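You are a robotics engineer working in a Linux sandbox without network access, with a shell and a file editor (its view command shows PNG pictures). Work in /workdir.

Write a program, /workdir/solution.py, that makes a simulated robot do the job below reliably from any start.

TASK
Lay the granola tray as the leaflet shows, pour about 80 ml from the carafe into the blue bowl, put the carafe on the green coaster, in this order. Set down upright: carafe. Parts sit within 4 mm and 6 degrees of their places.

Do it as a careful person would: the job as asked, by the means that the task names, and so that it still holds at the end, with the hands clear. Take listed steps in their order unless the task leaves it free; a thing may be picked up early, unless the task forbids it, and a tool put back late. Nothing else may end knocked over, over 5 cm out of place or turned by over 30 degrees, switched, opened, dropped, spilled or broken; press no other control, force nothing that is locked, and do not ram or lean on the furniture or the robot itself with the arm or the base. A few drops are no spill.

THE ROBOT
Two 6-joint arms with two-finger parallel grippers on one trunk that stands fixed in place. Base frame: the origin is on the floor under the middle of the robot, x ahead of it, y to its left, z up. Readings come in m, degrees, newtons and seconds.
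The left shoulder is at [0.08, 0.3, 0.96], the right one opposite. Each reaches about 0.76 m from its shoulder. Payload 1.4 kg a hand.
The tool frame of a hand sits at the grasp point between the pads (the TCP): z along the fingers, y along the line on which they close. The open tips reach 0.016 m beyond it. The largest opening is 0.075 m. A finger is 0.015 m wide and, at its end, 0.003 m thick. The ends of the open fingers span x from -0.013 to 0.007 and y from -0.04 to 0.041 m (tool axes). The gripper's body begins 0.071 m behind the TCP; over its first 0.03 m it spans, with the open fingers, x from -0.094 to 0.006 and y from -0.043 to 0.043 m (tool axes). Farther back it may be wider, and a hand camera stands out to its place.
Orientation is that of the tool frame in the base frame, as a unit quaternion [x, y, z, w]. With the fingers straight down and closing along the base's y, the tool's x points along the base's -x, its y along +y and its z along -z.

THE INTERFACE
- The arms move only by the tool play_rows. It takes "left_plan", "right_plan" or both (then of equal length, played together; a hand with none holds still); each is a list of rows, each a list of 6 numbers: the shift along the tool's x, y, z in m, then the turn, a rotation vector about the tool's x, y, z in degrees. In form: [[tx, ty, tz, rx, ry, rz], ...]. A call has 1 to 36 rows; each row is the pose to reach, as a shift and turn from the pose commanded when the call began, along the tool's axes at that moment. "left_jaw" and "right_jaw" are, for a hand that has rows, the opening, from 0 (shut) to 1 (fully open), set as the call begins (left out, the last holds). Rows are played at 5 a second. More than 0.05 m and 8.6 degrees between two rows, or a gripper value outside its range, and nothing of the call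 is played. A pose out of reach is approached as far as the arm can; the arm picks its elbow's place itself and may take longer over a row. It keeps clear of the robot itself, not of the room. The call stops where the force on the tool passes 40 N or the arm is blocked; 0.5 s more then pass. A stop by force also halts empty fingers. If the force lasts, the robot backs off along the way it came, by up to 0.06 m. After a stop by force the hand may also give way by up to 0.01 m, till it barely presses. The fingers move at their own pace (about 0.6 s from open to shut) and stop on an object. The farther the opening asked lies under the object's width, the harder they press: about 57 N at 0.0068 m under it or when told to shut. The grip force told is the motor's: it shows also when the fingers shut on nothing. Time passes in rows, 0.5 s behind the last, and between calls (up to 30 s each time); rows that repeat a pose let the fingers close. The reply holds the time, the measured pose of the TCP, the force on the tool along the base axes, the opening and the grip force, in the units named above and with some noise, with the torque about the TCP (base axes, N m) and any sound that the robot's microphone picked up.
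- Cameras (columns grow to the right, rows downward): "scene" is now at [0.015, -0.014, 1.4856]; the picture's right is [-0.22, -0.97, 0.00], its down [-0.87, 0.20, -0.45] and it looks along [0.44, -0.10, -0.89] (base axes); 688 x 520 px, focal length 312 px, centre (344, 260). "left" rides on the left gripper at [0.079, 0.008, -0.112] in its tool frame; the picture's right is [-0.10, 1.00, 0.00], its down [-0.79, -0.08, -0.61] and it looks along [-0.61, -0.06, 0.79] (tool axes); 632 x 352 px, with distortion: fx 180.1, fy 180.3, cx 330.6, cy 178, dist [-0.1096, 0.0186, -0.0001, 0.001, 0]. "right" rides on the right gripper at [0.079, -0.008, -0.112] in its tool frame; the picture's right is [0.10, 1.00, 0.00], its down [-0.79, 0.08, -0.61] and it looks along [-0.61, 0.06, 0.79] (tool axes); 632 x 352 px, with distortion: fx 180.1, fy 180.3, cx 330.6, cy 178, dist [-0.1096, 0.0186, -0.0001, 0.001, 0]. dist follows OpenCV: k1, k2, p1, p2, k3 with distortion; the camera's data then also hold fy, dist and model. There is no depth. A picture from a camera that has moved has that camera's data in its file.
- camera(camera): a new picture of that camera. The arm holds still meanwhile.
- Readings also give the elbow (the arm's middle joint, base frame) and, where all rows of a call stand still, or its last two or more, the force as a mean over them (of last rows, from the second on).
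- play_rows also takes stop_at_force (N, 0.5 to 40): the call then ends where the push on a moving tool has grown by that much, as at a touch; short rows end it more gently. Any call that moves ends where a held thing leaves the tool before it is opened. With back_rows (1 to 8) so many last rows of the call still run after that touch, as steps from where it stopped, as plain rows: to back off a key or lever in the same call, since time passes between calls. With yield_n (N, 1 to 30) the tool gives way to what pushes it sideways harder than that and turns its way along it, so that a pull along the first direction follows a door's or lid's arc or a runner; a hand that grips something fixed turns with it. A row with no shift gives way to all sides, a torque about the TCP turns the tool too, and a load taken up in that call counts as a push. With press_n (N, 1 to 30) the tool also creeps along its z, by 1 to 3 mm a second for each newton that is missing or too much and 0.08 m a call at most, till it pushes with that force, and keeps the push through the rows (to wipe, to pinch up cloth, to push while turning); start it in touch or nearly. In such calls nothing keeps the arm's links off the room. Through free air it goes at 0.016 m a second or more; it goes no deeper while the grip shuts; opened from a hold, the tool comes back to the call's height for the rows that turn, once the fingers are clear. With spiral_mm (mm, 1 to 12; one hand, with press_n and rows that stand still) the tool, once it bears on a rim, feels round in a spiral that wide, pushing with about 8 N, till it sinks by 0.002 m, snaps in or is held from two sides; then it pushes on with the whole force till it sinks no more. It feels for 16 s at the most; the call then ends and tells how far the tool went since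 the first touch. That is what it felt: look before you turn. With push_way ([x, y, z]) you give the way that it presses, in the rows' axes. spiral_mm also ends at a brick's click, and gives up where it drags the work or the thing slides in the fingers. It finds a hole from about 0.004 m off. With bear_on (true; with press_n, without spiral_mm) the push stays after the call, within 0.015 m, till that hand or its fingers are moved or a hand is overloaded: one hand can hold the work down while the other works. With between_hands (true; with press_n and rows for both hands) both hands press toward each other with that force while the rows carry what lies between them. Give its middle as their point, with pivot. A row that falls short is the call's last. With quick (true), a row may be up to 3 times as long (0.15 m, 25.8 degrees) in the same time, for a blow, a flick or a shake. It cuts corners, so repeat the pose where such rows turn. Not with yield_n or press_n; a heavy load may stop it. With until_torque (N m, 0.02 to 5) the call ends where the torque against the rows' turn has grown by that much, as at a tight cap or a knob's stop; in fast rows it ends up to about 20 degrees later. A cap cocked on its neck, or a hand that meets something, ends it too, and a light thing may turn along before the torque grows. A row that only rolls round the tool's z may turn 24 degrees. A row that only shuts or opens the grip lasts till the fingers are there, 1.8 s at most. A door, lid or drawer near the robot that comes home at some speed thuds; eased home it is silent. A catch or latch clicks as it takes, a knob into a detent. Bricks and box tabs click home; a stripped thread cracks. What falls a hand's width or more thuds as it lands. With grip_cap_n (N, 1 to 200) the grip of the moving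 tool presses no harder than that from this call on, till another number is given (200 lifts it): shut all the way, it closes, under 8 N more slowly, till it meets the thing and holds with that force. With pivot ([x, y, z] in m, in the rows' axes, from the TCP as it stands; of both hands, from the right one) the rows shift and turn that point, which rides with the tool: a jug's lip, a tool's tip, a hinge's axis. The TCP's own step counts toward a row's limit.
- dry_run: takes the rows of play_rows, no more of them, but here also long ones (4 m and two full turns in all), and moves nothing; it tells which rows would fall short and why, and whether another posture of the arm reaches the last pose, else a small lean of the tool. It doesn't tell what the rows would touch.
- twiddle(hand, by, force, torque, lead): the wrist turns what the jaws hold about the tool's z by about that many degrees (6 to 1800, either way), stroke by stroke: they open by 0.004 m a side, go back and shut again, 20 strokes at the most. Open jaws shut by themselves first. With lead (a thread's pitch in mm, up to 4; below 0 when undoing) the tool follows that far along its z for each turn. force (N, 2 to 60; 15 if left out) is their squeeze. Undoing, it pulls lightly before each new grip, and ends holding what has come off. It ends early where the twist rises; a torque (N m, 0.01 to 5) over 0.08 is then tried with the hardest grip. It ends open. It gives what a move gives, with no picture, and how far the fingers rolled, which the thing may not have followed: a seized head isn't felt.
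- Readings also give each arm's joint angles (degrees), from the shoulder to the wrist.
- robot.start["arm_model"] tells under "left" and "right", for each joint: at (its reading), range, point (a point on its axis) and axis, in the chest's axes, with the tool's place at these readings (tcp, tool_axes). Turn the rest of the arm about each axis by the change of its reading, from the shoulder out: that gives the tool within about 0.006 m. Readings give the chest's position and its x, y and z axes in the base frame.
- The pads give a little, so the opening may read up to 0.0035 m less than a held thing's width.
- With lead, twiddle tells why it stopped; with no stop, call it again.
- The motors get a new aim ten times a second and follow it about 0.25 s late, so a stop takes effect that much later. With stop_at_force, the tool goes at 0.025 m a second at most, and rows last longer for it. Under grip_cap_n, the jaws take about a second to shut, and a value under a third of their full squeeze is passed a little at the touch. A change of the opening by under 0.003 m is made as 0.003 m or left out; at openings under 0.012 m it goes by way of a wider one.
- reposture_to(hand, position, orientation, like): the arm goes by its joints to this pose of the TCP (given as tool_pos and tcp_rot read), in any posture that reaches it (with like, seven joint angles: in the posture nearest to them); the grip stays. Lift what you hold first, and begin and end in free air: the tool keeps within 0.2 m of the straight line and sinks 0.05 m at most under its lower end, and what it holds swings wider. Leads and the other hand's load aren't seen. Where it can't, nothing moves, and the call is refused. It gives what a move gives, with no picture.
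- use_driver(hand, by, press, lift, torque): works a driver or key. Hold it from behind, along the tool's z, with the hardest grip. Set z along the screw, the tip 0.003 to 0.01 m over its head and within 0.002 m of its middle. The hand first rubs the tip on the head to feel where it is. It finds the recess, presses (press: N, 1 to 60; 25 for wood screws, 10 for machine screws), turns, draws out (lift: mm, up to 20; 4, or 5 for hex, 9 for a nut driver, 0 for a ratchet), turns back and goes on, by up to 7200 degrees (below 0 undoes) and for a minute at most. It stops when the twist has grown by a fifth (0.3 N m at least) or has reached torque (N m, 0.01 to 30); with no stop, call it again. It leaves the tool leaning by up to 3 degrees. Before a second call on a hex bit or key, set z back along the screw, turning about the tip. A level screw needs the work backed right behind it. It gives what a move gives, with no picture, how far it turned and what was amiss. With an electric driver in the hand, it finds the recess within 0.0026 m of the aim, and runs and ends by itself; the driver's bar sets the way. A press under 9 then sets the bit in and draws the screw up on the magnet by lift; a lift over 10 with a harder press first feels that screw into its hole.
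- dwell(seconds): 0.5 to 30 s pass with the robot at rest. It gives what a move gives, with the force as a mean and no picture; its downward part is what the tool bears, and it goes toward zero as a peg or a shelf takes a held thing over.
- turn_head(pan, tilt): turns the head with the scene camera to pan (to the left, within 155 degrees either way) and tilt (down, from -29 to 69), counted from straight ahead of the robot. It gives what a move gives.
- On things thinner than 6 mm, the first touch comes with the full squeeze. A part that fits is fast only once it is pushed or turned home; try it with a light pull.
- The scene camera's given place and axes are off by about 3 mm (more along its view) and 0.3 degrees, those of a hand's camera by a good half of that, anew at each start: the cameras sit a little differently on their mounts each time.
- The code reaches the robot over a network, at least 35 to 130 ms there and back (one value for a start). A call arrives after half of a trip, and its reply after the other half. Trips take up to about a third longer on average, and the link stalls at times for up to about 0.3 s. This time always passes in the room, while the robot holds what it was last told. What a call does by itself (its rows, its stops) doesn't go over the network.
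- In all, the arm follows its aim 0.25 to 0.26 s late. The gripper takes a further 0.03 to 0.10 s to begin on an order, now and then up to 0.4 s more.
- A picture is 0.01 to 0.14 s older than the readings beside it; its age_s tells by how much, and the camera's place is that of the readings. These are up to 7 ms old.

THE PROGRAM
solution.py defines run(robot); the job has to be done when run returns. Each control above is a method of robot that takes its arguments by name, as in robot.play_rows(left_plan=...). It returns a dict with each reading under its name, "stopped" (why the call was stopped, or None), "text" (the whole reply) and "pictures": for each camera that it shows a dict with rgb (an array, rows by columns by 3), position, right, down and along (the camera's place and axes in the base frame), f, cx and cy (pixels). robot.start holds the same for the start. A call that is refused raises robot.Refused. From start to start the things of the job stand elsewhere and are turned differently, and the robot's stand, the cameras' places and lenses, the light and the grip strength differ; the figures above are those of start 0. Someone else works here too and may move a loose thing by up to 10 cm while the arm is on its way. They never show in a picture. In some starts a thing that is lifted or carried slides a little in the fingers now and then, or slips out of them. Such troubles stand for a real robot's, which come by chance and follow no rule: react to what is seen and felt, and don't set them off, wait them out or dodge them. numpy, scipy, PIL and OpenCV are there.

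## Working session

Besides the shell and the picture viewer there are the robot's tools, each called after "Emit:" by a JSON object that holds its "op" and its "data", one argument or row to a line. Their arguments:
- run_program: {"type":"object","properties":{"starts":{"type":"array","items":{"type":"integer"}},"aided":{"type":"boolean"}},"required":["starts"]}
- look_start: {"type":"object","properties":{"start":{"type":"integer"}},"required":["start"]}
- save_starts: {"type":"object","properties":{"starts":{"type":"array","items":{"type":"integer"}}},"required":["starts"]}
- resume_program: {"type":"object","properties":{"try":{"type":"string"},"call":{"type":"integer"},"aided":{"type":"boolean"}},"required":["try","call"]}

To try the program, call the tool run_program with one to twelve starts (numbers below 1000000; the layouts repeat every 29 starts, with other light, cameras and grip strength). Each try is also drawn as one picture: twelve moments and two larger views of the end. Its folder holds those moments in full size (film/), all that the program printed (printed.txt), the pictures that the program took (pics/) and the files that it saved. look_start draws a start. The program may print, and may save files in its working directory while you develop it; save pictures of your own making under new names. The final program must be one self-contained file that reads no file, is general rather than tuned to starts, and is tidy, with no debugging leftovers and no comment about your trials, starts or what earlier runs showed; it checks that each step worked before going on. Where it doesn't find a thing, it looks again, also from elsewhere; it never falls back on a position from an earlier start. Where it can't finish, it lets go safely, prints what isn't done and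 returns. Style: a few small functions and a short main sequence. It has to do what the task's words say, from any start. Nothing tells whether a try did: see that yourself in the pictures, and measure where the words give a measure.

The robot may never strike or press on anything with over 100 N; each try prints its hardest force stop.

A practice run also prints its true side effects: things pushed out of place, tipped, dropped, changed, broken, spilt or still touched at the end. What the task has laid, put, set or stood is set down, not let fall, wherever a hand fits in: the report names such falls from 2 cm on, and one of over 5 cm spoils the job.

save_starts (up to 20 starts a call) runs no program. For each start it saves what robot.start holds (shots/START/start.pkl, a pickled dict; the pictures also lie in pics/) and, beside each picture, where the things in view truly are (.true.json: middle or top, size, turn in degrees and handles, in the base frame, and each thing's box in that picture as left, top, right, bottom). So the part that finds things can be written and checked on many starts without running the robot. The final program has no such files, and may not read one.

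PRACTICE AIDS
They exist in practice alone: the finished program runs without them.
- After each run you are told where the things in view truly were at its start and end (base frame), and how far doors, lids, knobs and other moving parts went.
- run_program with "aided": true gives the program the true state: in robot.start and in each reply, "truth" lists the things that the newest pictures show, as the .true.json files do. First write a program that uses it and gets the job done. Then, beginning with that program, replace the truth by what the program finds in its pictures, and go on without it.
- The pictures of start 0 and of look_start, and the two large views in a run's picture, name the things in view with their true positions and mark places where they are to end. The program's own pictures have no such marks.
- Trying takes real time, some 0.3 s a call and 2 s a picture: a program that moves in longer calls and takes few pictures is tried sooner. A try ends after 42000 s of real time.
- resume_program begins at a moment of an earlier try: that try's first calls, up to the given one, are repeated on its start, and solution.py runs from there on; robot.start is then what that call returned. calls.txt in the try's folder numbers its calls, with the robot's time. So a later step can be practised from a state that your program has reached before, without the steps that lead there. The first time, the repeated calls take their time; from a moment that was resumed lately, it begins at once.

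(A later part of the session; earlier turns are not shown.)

```bash
cd /workdir/dev; wc -l parts/*.py; cat parts/10_geometry.py parts/20_things.py
```

```text
  156 parts/10_geometry.py
  146 parts/20_things.py
  225 parts/30_seeing.py
   37 parts/35_search.py
  149 parts/40_arm.py
  110 parts/50_plan.py
  144 parts/60_table.py
  165 parts/70_handle.py
   93 parts/80_pour.py
   36 parts/90_main.py
 1261 total
"""Lays the granola tray, pours 80 ml into the bowl and sets the carafe on its coaster.

The scene camera finds the things. A Kalman filter lays their outlines on the edges in the
hand pictures, and so learns both where they are and how far the arms' readings are off.
Lengths are in metres, angles in radians, and a pose is a 4 x 4 matrix.
"""
import copy
import itertools
from contextlib import suppress
from dataclasses import dataclass

import cv2
import numpy as np
from numpy import degrees as deg, radians as rad
from numpy.linalg import inv, norm
from scipy.ndimage import gaussian_filter1d, maximum_filter1d, uniform_filter1d
from scipy.spatial import ConvexHull
from scipy.spatial.transform import Rotation

MM = 0.001
X, Y, Z = range(3)


class Trouble(Exception):
    """A step did not work."""


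# ---------------------------------------------------------------- poses and shapes

def spin(axis, angle):
    cos, sin = np.cos(angle), np.sin(angle)
    i, j = (axis + 1) % 3, (axis + 2) % 3
    T = np.tile(np.eye(4), np.shape(angle) + (1, 1))
    T[..., i, i], T[..., i, j], T[..., j, i], T[..., j, j] = cos, -sin, sin, cos
    return T


def shift(x=0.0, y=0.0, z=0.0):
    offset = np.stack(np.broadcast_arrays(x, y, z), -1)
    T = np.tile(np.eye(4), offset.shape[:-1] + (1, 1))
    T[..., :3, 3] = offset
    return T


def pose(rotation, position):
    T = np.eye(4)
    T[:3, :3], T[:3, 3] = rotation.as_matrix(), position
    return T


def as_pose(twist):
    return pose(Rotation.from_rotvec(twist[3:]), twist[:3])


def as_twist(T):
    return np.r_[T[:3, 3], Rotation.from_matrix(T[:3, :3]).as_rotvec()]


def carry(T, points):
    return points @ np.swapaxes(T[..., :3, :3], -1, -2) + T[..., None, :3, 3]


def heading(T):
    return np.arctan2(T[1, 0], T[0, 0])


def slant(T):
    return np.arccos(np.clip(T[2, 2], -1, 1))


def levelled(T, height):
    return shift(T[0, 3], T[1, 3], height) @ spin(Z, heading(T))


def lathe(*profile, at=(0, 0), count=36):
    """Rings of points, from (radius, height) pairs in mm."""
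    turn = np.linspace(0, 2 * np.pi, count, endpoint=False)
    return MM * np.vstack([np.c_[at[0] + r * np.cos(turn), at[1] + r * np.sin(turn), np.full(count, z)]
                           for r, z in profile])


def frame(half_x, half_y, z, at=(0, 0), count=12):
    """Points round a level rectangle, from sizes in mm."""
    corners = np.array([(-1, -1, 1), (1, -1, 1), (1, 1, 1), (-1, 1, 1)]) * (half_x, half_y, z) + (*at, 0)
    return MM * np.linspace(corners, np.roll(corners, -1, 0), count, endpoint=False).reshape(-1, 3)


def block(*sections):
    """Corners of a convex piece, from sections (x from, x to, y from, y to, z) in mm."""
    return MM * np.array([(x, y, s[4]) for s in sections for x in s[:2] for y in s[2:4]])


# ---------------------------------------------------------------- the arms' build

UPPER_ARM, FOREARM, CRANK, WRIST, HAND, HAND_OFFSET = 0.264, 0.2522, rad(13.76), 0.0739, 0.1665, 0.0437
LOW, HIGH = rad([-100, -30, 35, -84, -84, -114]), rad([100, 112, 160, 84, 84, 114])
FRICTION_LAG = rad([0.38, 1.4, 0.88, 0.88, 0.72, 0.75])     # how far each joint trails its command
JOINT_SCATTER = rad([0.08, 0.25, 0.2, 0.2, 0.17, 0.2])      # how exactly a small step can be made
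STIFFNESS = np.array([80, 80, 80, 10, 10, 10])              # N m per radian
BODY_MIDDLE, BODY_REACH = (0, 0, 0.93), (0.16, 0.42, 0.08)
WIDEST = 0.075
FINGER = [block((-7, 7, 0, 3, 16), (-13, 7, 0, 5.5, 9), (-48, 7, 0, 17, -25)),
          block((-48, 7, 0, 17, -25), (-90, 7, 0, 26, -43), (-90, 7, 0, 26, -62))]
PALM = [block((-94, 7, -50, 50, -62), (-94, 7, -45, 45, -105)),
        block((-78, -10, -34, 34, -105), (-95, 10, -50, 50, -230)),
        block((-15, 102, -20, 20, -106), (-15, 102, -20, 20, -136))]


def forward(base, joints):
    swing, shoulder, elbow, pitch, yaw, roll = np.moveaxis(joints, -1, 0)
    return (shift(*base) @ spin(Z, swing) @ shift(0.02) @ spin(Y, shoulder) @ shift(z=UPPER_ARM)
            @ spin(Y, elbow - CRANK) @ shift(z=FOREARM) @ spin(Y, pitch + CRANK) @ shift(z=WRIST)
            @ spin(X, yaw) @ spin(Z, roll) @ shift(HAND_OFFSET, 0, HAND))


def inverse(base, T):
    x, y, z = np.moveaxis((T @ [-HAND_OFFSET, 0, -HAND, 1])[..., :3] - base, -1, 0)
    swing = np.arctan2(y, x)
    R = spin(Z, -swing) @ T
    tip = np.arctan2(R[..., 0, 2], R[..., 2, 2]) % (2 * np.pi)
    out, up = np.hypot(x, y) - 0.02 - WRIST * np.sin(tip), z - WRIST * np.cos(tip)
    bend = np.arccos(np.clip((out**2 + up**2 - UPPER_ARM**2 - FOREARM**2) / (2 * UPPER_ARM * FOREARM), -1, 1))
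    shoulder = np.arctan2(out, up) - np.arctan2(FOREARM * np.sin(bend), UPPER_ARM + FOREARM * np.cos(bend))
    return np.stack([swing, shoulder, bend + CRANK, tip - shoulder - bend - CRANK,
                     -np.arcsin(np.clip(R[..., 1, 2], -1, 1)), np.arctan2(R[..., 1, 0], R[..., 1, 1])], -1)


def slack(base, joints):
    """How far an arm is from its joints' ends and, with 4 mm for a degree, from the robot's own body."""
    outside = np.abs(carry(forward(base, joints), np.vstack(PALM)) - BODY_MIDDLE) - BODY_REACH
    return np.minimum(np.minimum(joints - LOW, HIGH - joints).min(-1), rad(outside.max(-1).min(-1) / (4 * MM)))


def gripper(opening):
    """The hand as convex pieces in the tool frame."""
    return [(piece + (0, opening / 2, 0)) * (1, side, 1) for piece in FINGER for side in (1, -1)] + PALM


def clearance(tools, pieces, points):
    """For each tool pose, how near the pieces that ride with it come to any of the points."""
    gaps = np.full(len(tools), 1.0)
    planes = [np.unique(ConvexHull(piece).equations.round(5), axis=0).astype(np.float32) for piece in pieces]
    for i, local in enumerate(carry(inv(tools), points).astype(np.float32)):
        local = local[norm(local - (0, 0, -0.06), axis=1) < 0.22]
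        if len(local):
            gaps[i] = min((local @ plane[:, :3].T + plane[:, 3]).max(1).min() for plane in planes)
    return gaps


def grips(spots, leans, tilts=(0,), turns=(0,), bite=8):
    """Tool poses that close on a spot (mm) of a thing, this far (mm) beyond the grasp point."""
    return np.array([shift(*np.multiply(spot, MM)) @ spin(Z, rad(turn)) @ spin(X, rad(tilt))
                     @ spin(Y, rad(180 - lean)) @ shift(2 * MM, 0, -bite * MM)
                     for spot, lean, tilt, turn in itertools.product(spots, leans, tilts, turns)])


# ---------------------------------------------------------------- the things

TABLE, START_HEIGHT, FLOOR = 0.74, 0.7435, 8 * MM     # FLOOR: the tray's, above the table
ANY_EDGE, DARK_LINE, WOOD_BEGINS = "any edge", "dark line", "wood begins"

# A tone is log brightness, log red/green and log green/blue. These are middle and spread, against the table's;
# the oats are measured against what lies round them.
SHADE, REDNESS = np.float32((-0.7, 0.06, 0.12)), np.float32((0.08, 1, 0))     # shade does not change the redness
COLOURS = {"white": ((0.1, 0.05, -0.03), (0.6, 0.045, 0.07)),
           "wood": ((-0.4, 0.29, 0.39), (0.8, 0.13, 0.16)),
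           "cork": ((-0.7, -0.3, 0.17), (0.7, 0.14, 0.12)),
           "blue": ((0, -0.17, -0.24), (1.2, 0.16, 0.15)),
           "oats": ((-1.1, 0.2, 0.38), (0.8, 0.14, 0.22)),
           "green": ((-0.6, -0.54, 0.37), (0.9, 0.24, 0.2)),
           "steel": ((-0.9, 0.03, -0.03), (0.6, 0.1, 0.13)),
           "syrup": ((-1.2, 0.53, 0.4), (0.6, 0.2, 0.3))}


def on_tray(x, y, z=0, turn=0):
    return shift(x * MM, y * MM, FLOOR + z * MM) @ spin(Z, rad(turn))


# The places that the leaflet shows, in the tray's frame.
BOWL_PLACE, POT_PLACE, SPOON_PLACE = on_tray(-6, 12), on_tray(-108, 68), on_tray(108, 0, turn=90)
CLUSTER_PLACES = [on_tray(-6, 31.6, 4), on_tray(-23, 2.2, 4), on_tray(11, 2.2, 4)]
COASTER = on_tray(-100, -65, 4)


def spread(across, up, tilt, turn):
    """Standard deviations of a pose, from mm and degrees."""
    return np.r_[across * MM, across * MM, up * MM, rad([tilt, tilt, turn])]


def turns(*degrees):
    return spin(Z, rad(np.arange(*degrees)))


@dataclass
class Outline:
    """A convex piece of a thing, and how the tone changes from outside it to inside."""
    points: np.ndarray
    step: object
    rough: float = 0.2 * MM
    side: int = 0           # 1 or -1: only the half toward or away from the camera shows
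    top: float = np.inf     # nothing shows above this height


@dataclass
class Kind:
    name: str
    solid: np.ndarray       # points on its surface; the origin is the middle of its foot
    outlines: list
    marks: list             # (points, colour, weight) that tell it in a picture; the first is round
    least: float            # the score that its marks have to reach
    headings: np.ndarray = None     # the turns to try in a search, unless it is round
    grips: np.ndarray = None        # the best first
    width: float = 0.0      # between the pads
    opening: float = 0.0    # of the fingers round it, where room is scarce
    squeeze: float = 0.0    # N
    weight: float = 0.0     # N
    play: tuple = (1.5, 3, 4, 3)    # how it may shift in the fingers, as for spread()
    rests: tuple = ()       # where it can wait on the tray for another grip or the other hand


def dots(*profile, at=(0, 0)):
    return lathe(*profile, at=at, count=10)


def oval_bar(*sections):
    """Points round oval sections (x, half width, half thickness, height) in mm."""
    turn = np.linspace(0, 2 * np.pi, 12, endpoint=False)
    return MM * np.vstack([np.c_[np.full(12, x), w * np.cos(turn), z + t * np.sin(turn)] for x, w, t, z in sections])


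def leaflet_kind():
    sheet = lambda points: carry(spin(Y, rad(-70)) @ shift(141 * MM), points)
    page = np.vstack([frame(141 * share, 210 * share, 0) for share in (1, 0.8, 0.6, 0.4)])
    marks = [(sheet(frame(136, 205, 0, count=8)), "white", 0.7), (sheet(frame(150, 219, 0, count=8)), "white", -0.5),
             (sheet(frame(100, 150, 0)), DARK_LINE, 1)]
    return Kind("leaflet", sheet(page), [], marks, 0.4, turns(-12, 13, 2))


def tray_kind():
    box, coaster = np.r_[frame(150, 115, 0), frame(150, 115, 20)], (-100, -65)
    solid = np.r_[frame(147, 112, 20, count=30), frame(26, 109, 14, (108, 0), count=24)]
    outlines = [Outline(box, WOOD_BEGINS), Outline(lathe((40, 8.5), (40, 12), at=coaster), (0, -0.6, -0.2))]
    marks = [(dots((33, 12), at=coaster), "cork", 0.3), (frame(142, 107, 15, count=8), "wood", 0.7),
             (frame(160, 125, 10, count=8), "wood", -0.7)]
    return Kind("tray", solid, outlines, marks, 0.62, turns(0, 360, 3))


def bowl_kind():
    body = lathe((41, 0.7), (46.7, 8), (49, 18), (52, 30), (54, 40), (59.8, 47.3))
    marks = [(dots((53, 47), (45, 47)), "blue", 1), (lathe((66, 45), count=20), "blue", -0.7)]
    rim = grips([(0, 52, 30)], (20, 10, 30, 40, 50), [-16], bite=0)
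    both = np.stack([rim, np.diag([1, -1, 1, 1]) @ rim @ np.diag([1, -1, 1, 1])], 1).reshape(-1, 4, 4)
    inside = lathe((38, 5), (43, 11), (46, 20), (49, 30), (52, 40), (55, 47))
    return Kind("bowl", np.r_[body, inside], [Outline(body, (0, -0.11, -0.11), 0.6 * MM)], marks, 0.45,
                grips=both, width=4 * MM, opening=40 * MM, squeeze=40, weight=0.9)


def cluster_kind():
    body = lathe((12.7, 1), (14.9, 6), (11.7, 13), (5.7, 21.8), count=16)
    marks = [(dots((9, 12), (4, 12)), "oats", 1), (dots((22, 12), (27, 12)), "oats", -1.5)]
    return Kind("cluster", body, [Outline(body, (0, 0.2, 0.35), 1.2 * MM)], marks, 0.74,
                grips=grips([(0, 0, 12)], (15, 22, 8, 28, 34, 40), bite=6.5), width=28 * MM, opening=39 * MM,
                squeeze=4, play=(1.5, 2, 2, 0), rests=[COASTER])


def spoon_kind():
    handle = oval_bar((-98.5, 4, 2, 5.4), (-92.5, 10.8, 5.6, 5.4), (-50, 10.9, 7.3, 9), (10.7, 8.6, 6.3, 15.6))
    head = lathe((20.7, 10), (12.4, 2.4)) * (1.46, 1, 1) + (68.3 * MM, 0, 0)
    marks = [(dots((5, 9), at=(-44, 0)), "green", 0.1), (frame(48, 5, 9, (-44, 0), 5), "green", 0.65),
             (frame(63, 19, 9, (-44, 0), 5), "green", -0.5), (dots((12, 8), at=(70, 0)), "steel", 0.25)]
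    outlines = [Outline(handle, (0, -0.35, 0.05), 0.7 * MM), Outline(head, ANY_EDGE, 0.7 * MM)]
    return Kind("spoon", np.r_[handle, head], outlines, marks, 0.55, turns(0, 360, 3),
                grips=grips([(-22, 0, 11.5), (-55, 0, 11)], (20, 10, 30, 0, 40, -10), (0, 10, -10), (0, 180), bite=9),
                width=21 * MM, opening=33 * MM, squeeze=25, weight=0.3,
                rests=[on_tray(x, y, 2, turn + back) for back in (0, 180)
                       for x, y, turn in ((-32, -80, 0), (-46, -52, -24), (-80, 0, 73))])


def pot_kind():
    body, mouth = lathe((22.3, 1.8), (22.4, 15), (22.5, 30), (22.5, 42.5)), lathe((18.3, 44))
    outlines = [Outline(body, ANY_EDGE), Outline(mouth, (0, 0.5, 0.3), side=1), Outline(mouth, (-0.4, 0, 0), side=-1)]
    marks = [(dots((8, 38), (3, 38)), "syrup", 0.6), (dots((22, 44)), "white", 0.4)]
    return Kind("pot", body, outlines, marks, 0.62, grips=grips([(0, 0, 27)], (25, 35, 15, 45, 52), bite=2),
                width=45 * MM, opening=62 * MM, squeeze=20, weight=0.7, rests=[COASTER])


def carafe_kind():
    body = lathe((26, 0), (26, 25), (25.5, 50), (24.5, 75), (20, 95), (20, 112))
    outlines = [Outline(lathe((18.7, 111.3)), DARK_LINE),
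                Outline(lathe((24, 4.3), (26.3, 8), (25.6, 55), (25.3, 74)), ANY_EDGE, 0.6 * MM, top=72 * MM),
                Outline(lathe((24, 4.3), (24, 20)), (0.3, 0, 0), top=5 * MM)]
    marks = [(lathe((19, 111), count=24), DARK_LINE, 0.9), (dots((11, 111), (28, 111)), DARK_LINE, -0.6),
             (dots((12, 12), (12, 35)), "white", 0.4), (dots((12, 12), (12, 35)), DARK_LINE, -1)]
    return Kind("carafe", body, outlines, marks, 0.7, grips=grips([(0, 0, 62)], (60, 55, 65, 50), bite=2),
                width=50 * MM, opening=WIDEST, squeeze=45, weight=2.6, play=(1.5, 2.5, 0.5, 0),
                rests=[on_tray(40, -78)])


LEAFLET, TRAY, BOWL, CLUSTER = leaflet_kind(), tray_kind(), bowl_kind(), cluster_kind()
SPOON, POT, CARAFE = spoon_kind(), pot_kind(), carafe_kind()
```

```bash
cd /workdir/dev; cat parts/30_seeing.py parts/35_search.py
```

```text
# ---------------------------------------------------------------- seeing

class Belief:
    """One Gaussian over all errors: of the arms, of the cameras and of the things' poses."""

    def __init__(self):
        self.mean, self.cov = np.zeros(0), np.zeros((0, 0))

    def add(self, sigma):
        part = np.arange(len(sigma)) + len(self.mean)
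        self.mean, self.cov = np.pad(self.mean, (0, len(sigma))), np.pad(self.cov, (0, len(sigma)))
        self.forget(part, sigma)
        return part

    def forget(self, part, sigma, keep=0.0):
        self.mean[part] *= keep
        self.cov[part] *= keep
        self.cov[:, part] *= keep
        self.cov[part, part] += np.square(sigma) * (1 - keep**2)


class Thing:
    def __init__(self, belief, kind):
        self.belief, self.kind, self.error = belief, kind, belief.add(np.zeros(6))
        self.anchor = self.holder = self.origin = None

    def put(self, at, sigma, holder=None):
        self.anchor, self.holder = at if holder is None else inv(holder.pose()) @ at, holder
        self.belief.forget(self.error, np.zeros(6))
        self.loosen(sigma)

    def loosen(self, sigma):
        self.belief.cov[self.error, self.error] += np.square(sigma) * (1, 1, 1, 1, 1, self.kind.headings is not None)

    def pose(self, state=None):
        state = self.belief.mean if state is None else state
        own = self.anchor @ as_pose(state[self.error])
        return own if self.holder is None else self.holder.pose(state) @ own

    def within(self, other):
        return inv(other.pose()) @ self.pose()

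    def distance(self, point):
        return norm(self.pose()[:2, 3] - point[:2])

    def points(self):
        return carry(self.pose(), self.kind.solid)

    def pieces(self):
        return [carry(self.pose(), outline.points) for outline in self.kind.outlines]


def tone_of(rgb):
    logs = np.log(cv2.GaussianBlur(rgb, (0, 0), 0.7) + 6)
    return np.dstack([logs.mean(2), -np.diff(logs, axis=2)])


def camera_pose(picture):
    axes = np.column_stack([picture[name] for name in ("right", "down", "along")])
    return pose(Rotation.from_matrix(axes), picture["position"])


class View:
    """A picture, with a function that gives the camera's pose from the errors that it depends on."""

    def __init__(self, picture, belief, pose_of, errors, hidden_by=()):
        self.belief, self.pose_of, self.errors = belief, pose_of, errors
        self.focal = np.array([picture["f"], picture.get("fy", picture["f"])])
        self.centre, self.lens = np.array([picture["cx"], picture["cy"]]), picture.get("dist", np.zeros(5))
        self.rgb = picture["rgb"].astype(np.float32)
        self.tone = tone_of(self.rgb)
        self.free = np.pad(np.ones(np.subtract(self.rgb.shape[:2], 4), np.float32), 2) * ~self.covered(hidden_by)

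    def pose(self):
        return self.pose_of(self.belief.mean)

    def pixels(self, points, camera=None):
        local = carry(inv(self.pose() if camera is None else camera), points)
        x, y = np.moveaxis(local[..., :2] / np.maximum(local[..., 2:], MM), -1, 0)
        k1, k2, p1, p2, k3 = self.lens
        r = x * x + y * y
        gain = 1 + r * (k1 + r * (k2 + r * k3))
        bent = np.stack([x * gain + 2 * p1 * x * y + p2 * (r + 2 * x * x),
                         y * gain + 2 * p2 * x * y + p1 * (r + 2 * y * y)], -1)
        return np.clip(bent * self.focal + self.centre, -3000, 3000)

    @staticmethod
    def sample(image, pixels):
        return cv2.remap(image, pixels.astype(np.float32), None, cv2.INTER_LINEAR)

    def silhouette(self, points, camera):
        """Points 3 pixels apart on the outline of a convex piece, and its normals in the picture."""
        local = carry(inv(camera), points)
        ahead = local[:, 2] > 0.25 * norm(local[:, :2], axis=1)
        if ahead.sum() < 3:
            return np.zeros((0, 3)), np.zeros((0, 2))
        flat = (1000 * local[ahead, :2] / local[ahead, 2:]).astype(np.float32)
        corners = points[ahead][cv2.convexHull(flat, returnPoints=False)[:, 0]]
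        loop = np.linspace(corners, np.roll(corners, -1, 0), 8, endpoint=False, axis=1).reshape(-1, 3)
        loop = np.r_[loop, loop[:1]]
        way = np.r_[0, np.cumsum(np.clip(norm(np.diff(self.pixels(loop, camera), axis=0), axis=1), 1e-6, 100))]
        stations = np.arange(0, way[-1], min(3, way[-1] / 24))
        before, rim, after = (np.column_stack([np.interp(stations + d, way, c, period=way[-1]) for c in loop.T])
                              for d in (-1.5, 0, 1.5))
        du, dv = (self.pixels(after, camera) - self.pixels(before, camera)).T
        return rim, np.c_[dv, -du] / (np.hypot(du, dv)[:, None] + 1e-9)

    def covered(self, pieces):
        mask = np.zeros(self.rgb.shape[:2], np.uint8)
        for piece in pieces:
            rim = self.silhouette(piece, self.pose())[0]
            if len(rim):
                cv2.fillPoly(mask, [self.pixels(rim).round().astype(np.int32)], 1)
        return mask > 0

    def without(self, hidden):
        view = copy.copy(self)
        view.free = self.free * ~hidden
        return view

    def edges(self, pixels, normals, step, reach):
        """How far along each normal the best edge lies, and how well it shows (0 to 1)."""
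        offsets = np.arange(-reach - 4, reach + 4.1, 0.5)
        line = pixels[:, None] + offsets[:, None] * normals[:, None]
        across = (normals[:, ::-1] * (-1, 1))[:, None]
        tone, rgb = (sum(self.sample(image, line + k * across) for k in (-1, 0, 1)) / 3
                     for image in (self.tone, self.rgb))
        tone = uniform_filter1d(tone, 3, axis=1)
        inside, middle, outside = tone[:, 4:-12], tone[:, 8:-8], tone[:, 12:-4]
        if step == DARK_LINE:
            match = (np.minimum(inside, outside) - middle)[..., 0] / 0.15
        elif step == ANY_EDGE:
            match = norm((inside - outside) * (1, 2, 2), axis=2) / 0.2
        elif step == WOOD_BEGINS:
            beyond = pixels[:, None] + np.arange(0, reach + 12, 2)[:, None] * normals[:, None]
            ground = uniform_filter1d(self.sample(self.tone, beyond) @ REDNESS, 3).min(1, keepdims=True)
            match = (np.minimum(inside @ REDNESS, ground + 0.22) - outside @ REDNESS) / 0.17
        else:
            match = (inside - outside) @ step / np.dot(step, step)
        match *= uniform_filter1d(self.sample(self.free, line), 15, axis=1)[:, 8:-8] > 0.99
        best = np.argmax(np.tanh(match) * (1 - 0.4 * (offsets[8:-8] / (reach + 2))**2), 1)
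        each = np.arange(len(best))
        if step == DARK_LINE:
            sharp = gaussian_filter1d(tone[..., 0], 1.5, axis=1, order=2)
        else:
            inner, outer = rgb[each, best + 4] + 1, rgb[each, best + 12] + 1
            shade = 1 if step == ANY_EDGE else ((outer * inner).sum(1) / (inner * inner).sum(1))[:, None]
            sharp = np.einsum("ntc,nc->nt", gaussian_filter1d(rgb, 1, axis=1, order=1), outer - shade * inner)
        near = best[:, None] + 8 + np.arange(-3, 4)
        sharp = np.take_along_axis(sharp, near, 1)
        peak = np.maximum(sharp - 0.6 * sharp.max(1, keepdims=True), 0) + 1e-9
        return (peak * offsets[near]).sum(1) / peak.sum(1), np.clip(2.5 * match[each, best] - 0.75, 0, 1)

    def matches(self, outlines, camera, reach):
        """Rows of: outline point, normal, edge pixel, strength, scatter in pixels, outline number."""
        rows = [np.zeros((0, 10))]
        for number, outline in enumerate(outlines):
            points, normals = self.silhouette(outline.points, camera)
            if len(points) == 0:
                continue
            pixels = self.pixels(points, camera)
            outward = points[:, :2] - outline.points[:, :2].mean(0)
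            facing = outward @ camera[:2, 3] / (norm(outward, axis=1) * norm(camera[:2, 3]) + 1e-9)
            shown = (self.sample(self.free, pixels[None])[0] > 0.99) & (points[:, Z] < outline.top)
            shown &= outline.side * (facing - 0.35 * outline.side) >= 0
            if shown.any():
                points, normals, pixels = points[shown], normals[shown], pixels[shown]
                offset, strength = self.edges(pixels, normals, outline.step, reach)
                scatter = np.hypot(0.5, outline.rough * self.focal[0] / norm(points - camera[:3, 3], axis=1))
                rows.append(np.c_[points, normals, pixels + offset[:, None] * normals, strength, scatter,
                                  np.full(len(points), number)])
        return np.vstack(rows)

    def fit(self, thing, least=0.33):
        """Lays the thing's outlines on the picture. Where enough of them fit, the belief learns from it.

        Tells whether they did, or gives None where too little of the thing could show.
        """
        belief, outlines = self.belief, thing.kind.outlines
        if not outlines:
            return None
        active = np.r_[self.errors, thing.error]
        nudges = 1e-5 * np.eye(len(belief.mean))[active]
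        camera = lambda state: inv(thing.pose(state)) @ self.pose_of(state)
        state, prior = belief.mean, belief.cov[np.ix_(active, active)]
        moves = np.array([as_twist(inv(camera(state)) @ camera(state + nudge)) for nudge in nudges]).T / 1e-5

        def slopes(points, at):
            here = self.pixels(points, at)
            return here, np.stack([self.pixels(points, at @ as_pose(d)) - here for d in 1e-5 * np.eye(6)], -1) / 1e-5 @ moves

        here, slope = slopes(np.vstack([outline.points for outline in outlines]), camera(state))
        shown = self.sample(self.free, here[None])[0] > 0.99
        if not shown.any():
            return None
        doubt = np.median(np.sqrt(np.einsum("nij,jk,nik->n", slope, prior, slope))[shown])
        for reach in np.geomspace(np.clip(2 * doubt + 2, 4, 30), 3, 4 if doubt < 8 else 7).round():
            rows = self.matches(outlines, camera(state), reach)
            if len(rows) < 16:
                return None
            here, slope = slopes(rows[:, :3], camera(state))
            normals, strength, scatter = rows[:, 3:5], rows[:, 7], rows[:, 8]
            swell = rows[:, 9:] == np.arange(len(outlines))
            design = np.c_[np.einsum("ni,nij->nj", normals, slope), swell]
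            step = np.r_[(state - belief.mean)[active], np.zeros(len(outlines))]
            target = ((rows[:, 5:7] - here) * normals).sum(1) + design @ step
            joint = np.diag(np.r_[np.zeros(len(active)), (0.7 * scatter @ swell / (swell.sum(0) + 1e-6))**2])
            joint[:len(active), :len(active)] = prior
            for width in np.geomspace(reach / 2, max(reach / 8, 0.5), 4):
                scale = np.maximum(width, 1.5 * scatter)
                weight = 0.4 * strength / (1 + ((target - design @ step) / scale)**2)**2 / scale**2
                info = design.T @ (weight[:, None] * design)
                gain = inv(np.eye(len(joint)) + info @ joint)
                pull = gain @ design.T @ (weight * target)
                step = joint @ pull
            state = belief.mean + belief.cov[:, active] @ pull[:len(active)]
        good = strength * (np.abs(target - design @ step) < 2 * scatter)
        View.debug = dict(rows=rows, miss=target - design @ step, good=good, swell=step[len(active):], doubt=doubt)
        if good.sum() < max(9, least * len(rows)):
            return False
        learned = belief.cov[:, active] @ (gain @ info)[:len(active), :len(active)] @ belief.cov[active]
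        belief.mean, belief.cov = state, belief.cov - (learned + learned.T) / 2
        return True


def area(x_from, x_to, y_from, y_to, z):
    """A grid of points at one height."""
    x, y = np.meshgrid(np.arange(x_from, x_to, 3.5 * MM), np.arange(y_from, y_to, 3.5 * MM))
    return np.dstack([x, y, np.full_like(x, z)])


def likeness(view, colour, cast):
    """For each pixel, how well it matches a colour (0 to 1)."""
    if colour == DARK_LINE:
        dark = cv2.morphologyEx(view.tone[..., 0], cv2.MORPH_BLACKHAT, np.ones((5, 5), np.uint8))
        return view.free * np.tanh(dark / 0.15)
    if colour == "oats":
        cast = tone_of(cv2.medianBlur(view.rgb.astype(np.uint8), 41).astype(np.float32))
    middle, width = np.float32(COLOURS[colour])
    shades = (0, 0.5, 1) if colour == "white" else (0,)
    misses = [np.square(np.square((view.tone - cast - middle - shade * SHADE) / width)).sum(2) for shade in shades]
    return view.free * np.exp(-0.5 * np.min(misses, 0))


def search(view, kind, cast, spots, favour):
    """The score and the pose of the best match for a kind of thing on a grid of spots; `favour` adds to their scores."""
    maps = {colour: likeness(view, colour, cast) for _, colour, _ in kind.marks}
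    centre = kind.marks[0][0].mean(0) * (1, 1, 0)

    def score(marks, places, turn):
        return sum(weight / len(points) * view.sample(maps[colour], view.pixels(places + turn[:, :3, :3] @ (point - centre)))
                   for points, colour, weight in marks for point in points)

    rough = score(kind.marks if kind.headings is None else kind.marks[:1], spots, np.eye(4)[None])
    best = np.argsort(-rough - favour, axis=None)[:800]
    places = spots.reshape(-1, 3)[best]
    headings = np.eye(4)[None] if kind.headings is None else kind.headings
    scores = score(kind.marks, places[:, None], headings) + favour.ravel()[best, None]
    i, j = np.unravel_index(scores.argmax(), scores.shape)
    return scores[i, j], shift(*places[i]) @ headings[j] @ shift(*-centre)
```

```bash
cd /workdir/dev; cat parts/40_arm.py parts/50_plan.py
```

```text
# ---------------------------------------------------------------- moving

FLEX = spread(1.5, 1.5, 0.35, 0.35)     # the part of an arm's error that changes with its posture


def gap(start, end):
    """Shift and turn from one pose to another, along the base's axes."""
    return np.r_[end[:3, 3] - start[:3, 3], as_twist(end @ inv(start))[3:]]


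def strides(start, end, length, turn):
    """How many steps of this length and turn lie between two poses."""
    way = gap(start, end)
    return max(norm(way[:3]) / length, norm(way[3:]) / turn)


class Arm:
    """Moves to true poses: it makes up for the errors of the readings and for the joints' friction."""

    def __init__(self, robot, belief, side):
        self.robot, self.belief, self.side = robot, belief, side
        self.base = np.add(robot.start["arm_model"][side]["point"][0][:2] + [0], robot.start["chest position"])
        self.zero = belief.add(rad([1.5, 1.5, 1.5, 3, 3, 3]))
        self.stand = belief.add(np.full(3, 8 * MM))
        self.flex = belief.add(FLEX)
        self.mount_error = belief.add(spread(1.2, 2, 0.15, 0.15))
        self.command = self.read(robot.start)
        self.aim = self.joints = inverse(self.base, self.command)
        self.load = np.zeros(4)     # the middle of what is held, in the tool frame, times its weight
        self.mount = inv(self.command) @ camera_pose(robot.start["pictures"][side])
        self.parking = rad([70 * np.sign(self.base[Y]), 0, 95, 70, 0, 0])
        self.calibrated = False

    def read(self, reply):
        self.opening = reply[self.side + "_opening"]
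        return pose(Rotation.from_quat(reply[self.side + "_tcp_rot"]), reply[self.side + "_tool_pos"])

    def note(self, reading):
        joints = inverse(self.base, reading)
        self.belief.forget(self.flex, FLEX, keep=0.995 * np.exp(-norm(joints - self.joints) / 1.2))
        self.joints = joints

    def pose(self, state=None, joints=None):
        state, joints = self.belief.mean if state is None else state, self.joints if joints is None else joints
        return forward(self.base + state[self.stand], joints + state[self.zero]) @ as_pose(state[self.flex])

    def joints_for(self, tool):
        state = self.belief.mean
        return inverse(self.base + state[self.stand], tool @ inv(as_pose(state[self.flex]))) - state[self.zero]

    def look(self):
        """A picture from the hand, taken once the arm is at rest."""
        for _ in range(4):
            picture = self.robot.camera(camera=self.side)["pictures"][self.side]
            if strides(forward(self.base, self.joints), camera_pose(picture) @ inv(self.mount), 2 * MM, rad(0.45)) < 1:
                break
            self.note(self.read(self.robot.dwell(seconds=0.5)))
        return View(picture, self.belief, lambda state: self.pose(state) @ self.mount @ as_pose(state[self.mount_error]),
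                    np.r_[self.zero, self.stand, self.flex, self.mount_error],
                    [carry(self.pose(), piece) for piece in gripper(self.opening)[:5]])

    def sag(self, joints):
        """How far the load bends each joint."""
        energy = (forward(self.base, joints + 1e-4 * np.eye(7, 6)) @ self.load)[:, Z]
        return (energy[:6] - energy[6]) / 1e-4 / STIFFNESS

    def play(self, aims, **options):
        commands = forward(self.base, np.array([aim + self.sag(aim) for aim in aims]))
        rows = [as_twist(inv(self.command) @ command) * np.repeat([1, deg(1)], 3) for command in commands]
        try:
            reply = self.robot.play_rows(**{self.side + "_plan": np.array(rows).tolist()}, **options)
        except self.robot.Refused as refusal:
            raise Trouble(f"a move was refused: {refusal}") from refusal
        reading = self.read(reply)
        self.note(reading)
        fault = reply["stopped"] or "out of reach" in reply["text"] and "it fell short"
        self.command, self.aim = (reading, self.joints) if fault else (commands[-1], aims[-1])
        if fault and not reply["stopped"]:
            with suppress(self.robot.Refused):
                self.robot.reposture_to(hand=self.side, position=reply[self.side + "_tool_pos"],
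                                        orientation=reply[self.side + "_tcp_rot"], like=reply[self.side + "_joint angles"])
        if fault:
            raise Trouble(f"the {self.side} arm was stopped: {fault}")

    def jaw(self, opening, **options):
        self.play([self.aim] * 3, **{self.side + "_jaw": min(opening / WIDEST, 1)}, **options)

    def bear(self, load):
        """Takes up a load, or leaves it to what it stands on."""
        self.load = load
        self.play([self.aim] * 2)

    def send(self, aims):
        """Commands these joint angles one after another, in rows that are short enough."""
        steps = [self.aim]
        for aim in aims:
            rows = strides(*forward(self.base, np.array([steps[-1], aim])), 42 * MM, rad(7.5))
            steps += list(np.linspace(steps[-1], aim, int(rows) + 2)[1:])
        steps = steps[1:] + steps[-1:] * 2
        for first in range(0, len(steps), 36):
            self.play(steps[first:first + 36])

    def follow(self, path):
        """Goes through these joint angles, with each command ahead of its joint by the lag."""
        at, lead, aims = self.joints, np.zeros(6), []
        for joints in path:
            moving = np.abs(joints - at) > rad(0.1)
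            at, lead = np.where(moving, joints, at), np.where(moving, np.sign(joints - at) * FRICTION_LAG, lead)
            aims.append(at + lead)
        self.send(aims)

    def nudge(self, step):
        """A small step. A joint that goes on its way keeps its lag; one that turns back rather falls short."""
        way, lead = np.sign(step), self.aim - self.joints
        lag = np.clip(way * lead, 0.8 * FRICTION_LAG, 1.8 * FRICTION_LAG)
        self.send([self.joints + np.where(way, step + way * lag, 0.5 * lead)])

    def glide(self, *corners, pace=20 * MM):
        """Goes through these joint angles, easing in and out; the pace is the length of a row."""
        if slack(self.base, corners[-1]) < rad(-4):
            raise Trouble(f"the {self.side} arm cannot reach")
        corners = np.clip([self.joints, *corners], LOW - rad(2), HIGH + rad(2))
        tools = forward(self.base, corners)
        way = np.cumsum([0] + [strides(a, b, pace, pace / 0.3) + 1e-6 for a, b in zip(tools, tools[1:])])
        time = np.linspace(0, 1, int(way[-1] + np.sqrt(2 * way[-1])) + 2)[1:]
        stations = way[-1] * time**2 * (3 - 2 * time)
        self.follow(np.column_stack([np.interp(stations, way, angles) for angles in corners.T]))

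    def move(self, tool, pace=20 * MM):
        self.glide(self.joints_for(tool), pace=pace)

    def settle(self, target, tolerance, point=np.eye(4)):
        """Brings a point that rides with the tool to the target, by small steps of as few joints as will do."""
        misses = [np.inf] * 3
        for _ in range(10):
            here = self.pose() @ point
            miss = gap(here, target) / tolerance
            misses.append(norm(miss))
            slopes = np.array([gap(here, moved @ point) / tolerance
                               for moved in self.pose(joints=self.joints + 1e-4 * np.eye(6))]).T / 1e-4
            steps = np.array([chosen * np.linalg.lstsq(slopes * chosen, miss, rcond=1e-3)[0]
                              for chosen in itertools.product((0, 1), repeat=6)])
            scatter = np.hypot((steps != 0) * JOINT_SCATTER, 0.2 * steps) * norm(slopes, axis=0)
            left = norm(miss - steps @ slopes.T, axis=1)**2 + norm(scatter, axis=1)**2
            if norm(miss) < 1 or norm(miss) > 0.9 * misses[-4] or left.min() > 0.8 * norm(miss)**2:
                return
            self.nudge(np.clip(self.joints + steps[left.argmin()], LOW - rad(2), HIGH + rad(2)) - self.joints)


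# ---------------------------------------------------------------- planning

ROUND = turns(0, 360, 10)
LIP_RADIUS, LIP_HEIGHT = 19 * MM, 112 * MM


def hover(tools, share=1.0):
    """Where the hand waits above a grip."""
    return shift(z=share * 50 * MM) @ tools @ shift(z=share * -35 * MM)


def strain(arm, stages, pieces, obstacles):
    """What it costs to pass each row of tool poses: more near the joints' ends and near obstacles."""
    room = slack(arm.base, arm.joints_for(stages)).min(1)
    costs, within = np.full(len(stages), np.inf), room > rad(2)
    gaps = clearance(stages[within, 0], pieces, obstacles)
    costs[within] = 6 * np.exp(-room[within] / rad(6)) + 5 * np.exp(-gaps / (3 * MM))
    return costs


def grip_costs(arm, kind, at, obstacles):
    """For each of a kind's grips, its cost at this place and the side of a round thing that suits it best."""
    sides = ROUND if kind.headings is None else ROUND[:1]
    tools = (at @ sides[:, None] @ kind.grips).reshape(-1, 4, 4)
    stages = np.stack([tools, hover(tools), shift(z=60 * MM) @ tools], 1)
    costs = strain(arm, stages, gripper(kind.opening + 4 * MM), obstacles).reshape(len(sides), -1)
    return costs.min(0) + np.linspace(0, 0.4, len(kind.grips)), sides[costs.argmin(0)]


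def first_leg(arms, kind, places, obstacles):
    """The cheapest way from the first place to the last, by any others.

    Gives its cost and, of its first leg, the arm, the grip and the thing's pose at the end.
    """
    options = [[grip_costs(arm, kind, place, obstacles) for arm in arms] for place in places]
    costs = np.array([[cost for cost, _ in row] for row in options])
    legs = costs[:, None] + costs + 3
    rest = np.r_[np.full(len(places) - 1, np.inf), 0]
    for _ in range(2):
        rest = np.minimum(rest, (legs.min((2, 3)) + rest).min(1))
    total = legs[0, 1:] + rest[1:, None, None]
    stop, hand, grip = np.unravel_index(total.argmin(), total.shape)
    taken, left = options[0][hand][1][grip], options[stop + 1][hand][1][grip]
    return total.min(), arms[hand], taken @ kind.grips[grip], places[stop + 1] @ left @ inv(taken)


def viewpoint(arm, point, stance, obstacles):
    """A tool pose from which the hand's camera sees a point, as near to a stance as the arm can stand.

    A stance is the slope and the turn of the line of sight in degrees, and its length in mm.
    """
    changes = np.array(list(itertools.product(range(-24, 25, 6), range(-45, 46, 15), (-30, 0, 30), (-14, -7, 0))))
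    slope, turn, distance, off_fingers = (changes + (*stance, 25)).T
    tools = (shift(*point) @ spin(Z, np.arctan2(*(point - arm.base)[1::-1]) + rad(turn)) @ spin(Y, rad(180 - slope))
             @ shift(z=-distance * MM) @ spin(Y, rad(off_fingers)) @ shift(*-arm.mount[:3, 3]))
    costs = strain(arm, tools[:, None], gripper(WIDEST), obstacles[::3] + (0, 0, 20 * MM))
    if costs.min() == np.inf:
        raise Trouble(f"the {arm.side} hand cannot get there to look")
    return tools[np.argmin(costs + norm(changes / (12, 25, 40, 20), axis=1))]


def lift_over(tools, pieces, obstacles, margin):
    """How far each tool pose has to rise to clear the obstacles."""
    lift, blocked = np.zeros(len(tools)), np.full(len(tools), True)
    while blocked.any():
        gaps = np.full(len(tools), np.inf)
        gaps[blocked] = clearance((shift(z=lift) @ tools)[blocked], pieces, obstacles)
        blocked = gaps < margin
        lift += 4 * MM * blocked
    return lift


def route(arm, goal, pieces, obstacles, level=None):
    """Joint angles along a low, clear way to a tool pose. A frame that rides with the tool can be kept level."""
    start, end = arm.pose(), arm.joints_for(goal)
    share = np.linspace(0, 1, int(strides(start, goal, 25 * MM, rad(8))) + 3)
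    tools = arm.pose(joints=arm.joints + share[:, None] * (end - arm.joints))
    if level is not None:
        tools = np.array([levelled(tool @ level, 0) @ inv(level) for tool in tools])
    line, ways = goal[:3, 3] - start[:3, 3], []
    aside = np.cross(line, (0, 0, 1)) / (norm(line[:2]) + 0.05)
    margin = np.minimum(5 + 60 * np.sin(np.pi * share), 16) * MM
    for bow in (0, 0.06, -0.06, 0.12, -0.12):
        tools[:, :3, 3] = start[:3, 3] + np.outer(share, line) + bow * np.outer(np.sin(np.pi * share), aside)
        lift = maximum_filter1d(lift_over(tools, pieces, obstacles, margin), 3)
        path = arm.joints_for(shift(z=lift) @ tools)
        ways.append((lift.max() + 0.15 * abs(bow) + max(rad(3) - slack(arm.base, path).min(), 0), [*path, end]))
        if ways[-1][0] < 20 * MM:
            break
    return min(ways, key=lambda way: way[0])[1]


def tipped(bowl, way, side, tilts):
    """Poses of the carafe with its lip over the bowl's middle. It pours toward `way`, over its own `side`."""
    return (shift(*bowl[:3, 3]) @ spin(Z, way) @ shift(z=60 * MM) @ spin(Y, tilts)
            @ shift(-LIP_RADIUS, 0, -LIP_HEIGHT) @ spin(Z, -side))


def pour_plan(arm, grip, bowl, obstacles):
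    """The cheapest way to pour with this grip: its cost, the way that the milk runs and the carafe's side."""
    tilts, ways, options = rad([90, 70, 50, 25, 0]), rad(np.arange(0, 360, 10)), []
    rise, pieces = shift(z=np.cos(tilts) * 110 * MM), gripper(CARAFE.width)
    stream = bowl[:3, 3] + MM * np.linspace((0, 0, 60), (15, 0, 10), 8)
    for side in rad(np.arange(-60, 61, 15)):
        dry = clearance(tipped(bowl, 0, side, tilts[:3]) @ grip, pieces, stream).min()
        costs = strain(arm, rise @ tipped(bowl, ways[:, None], side, tilts) @ grip, pieces, obstacles)
        options.append((costs.min() + 5 * np.exp((8 * MM - dry) / (3 * MM)), ways[costs.argmin()], side))
    return min(options)
```

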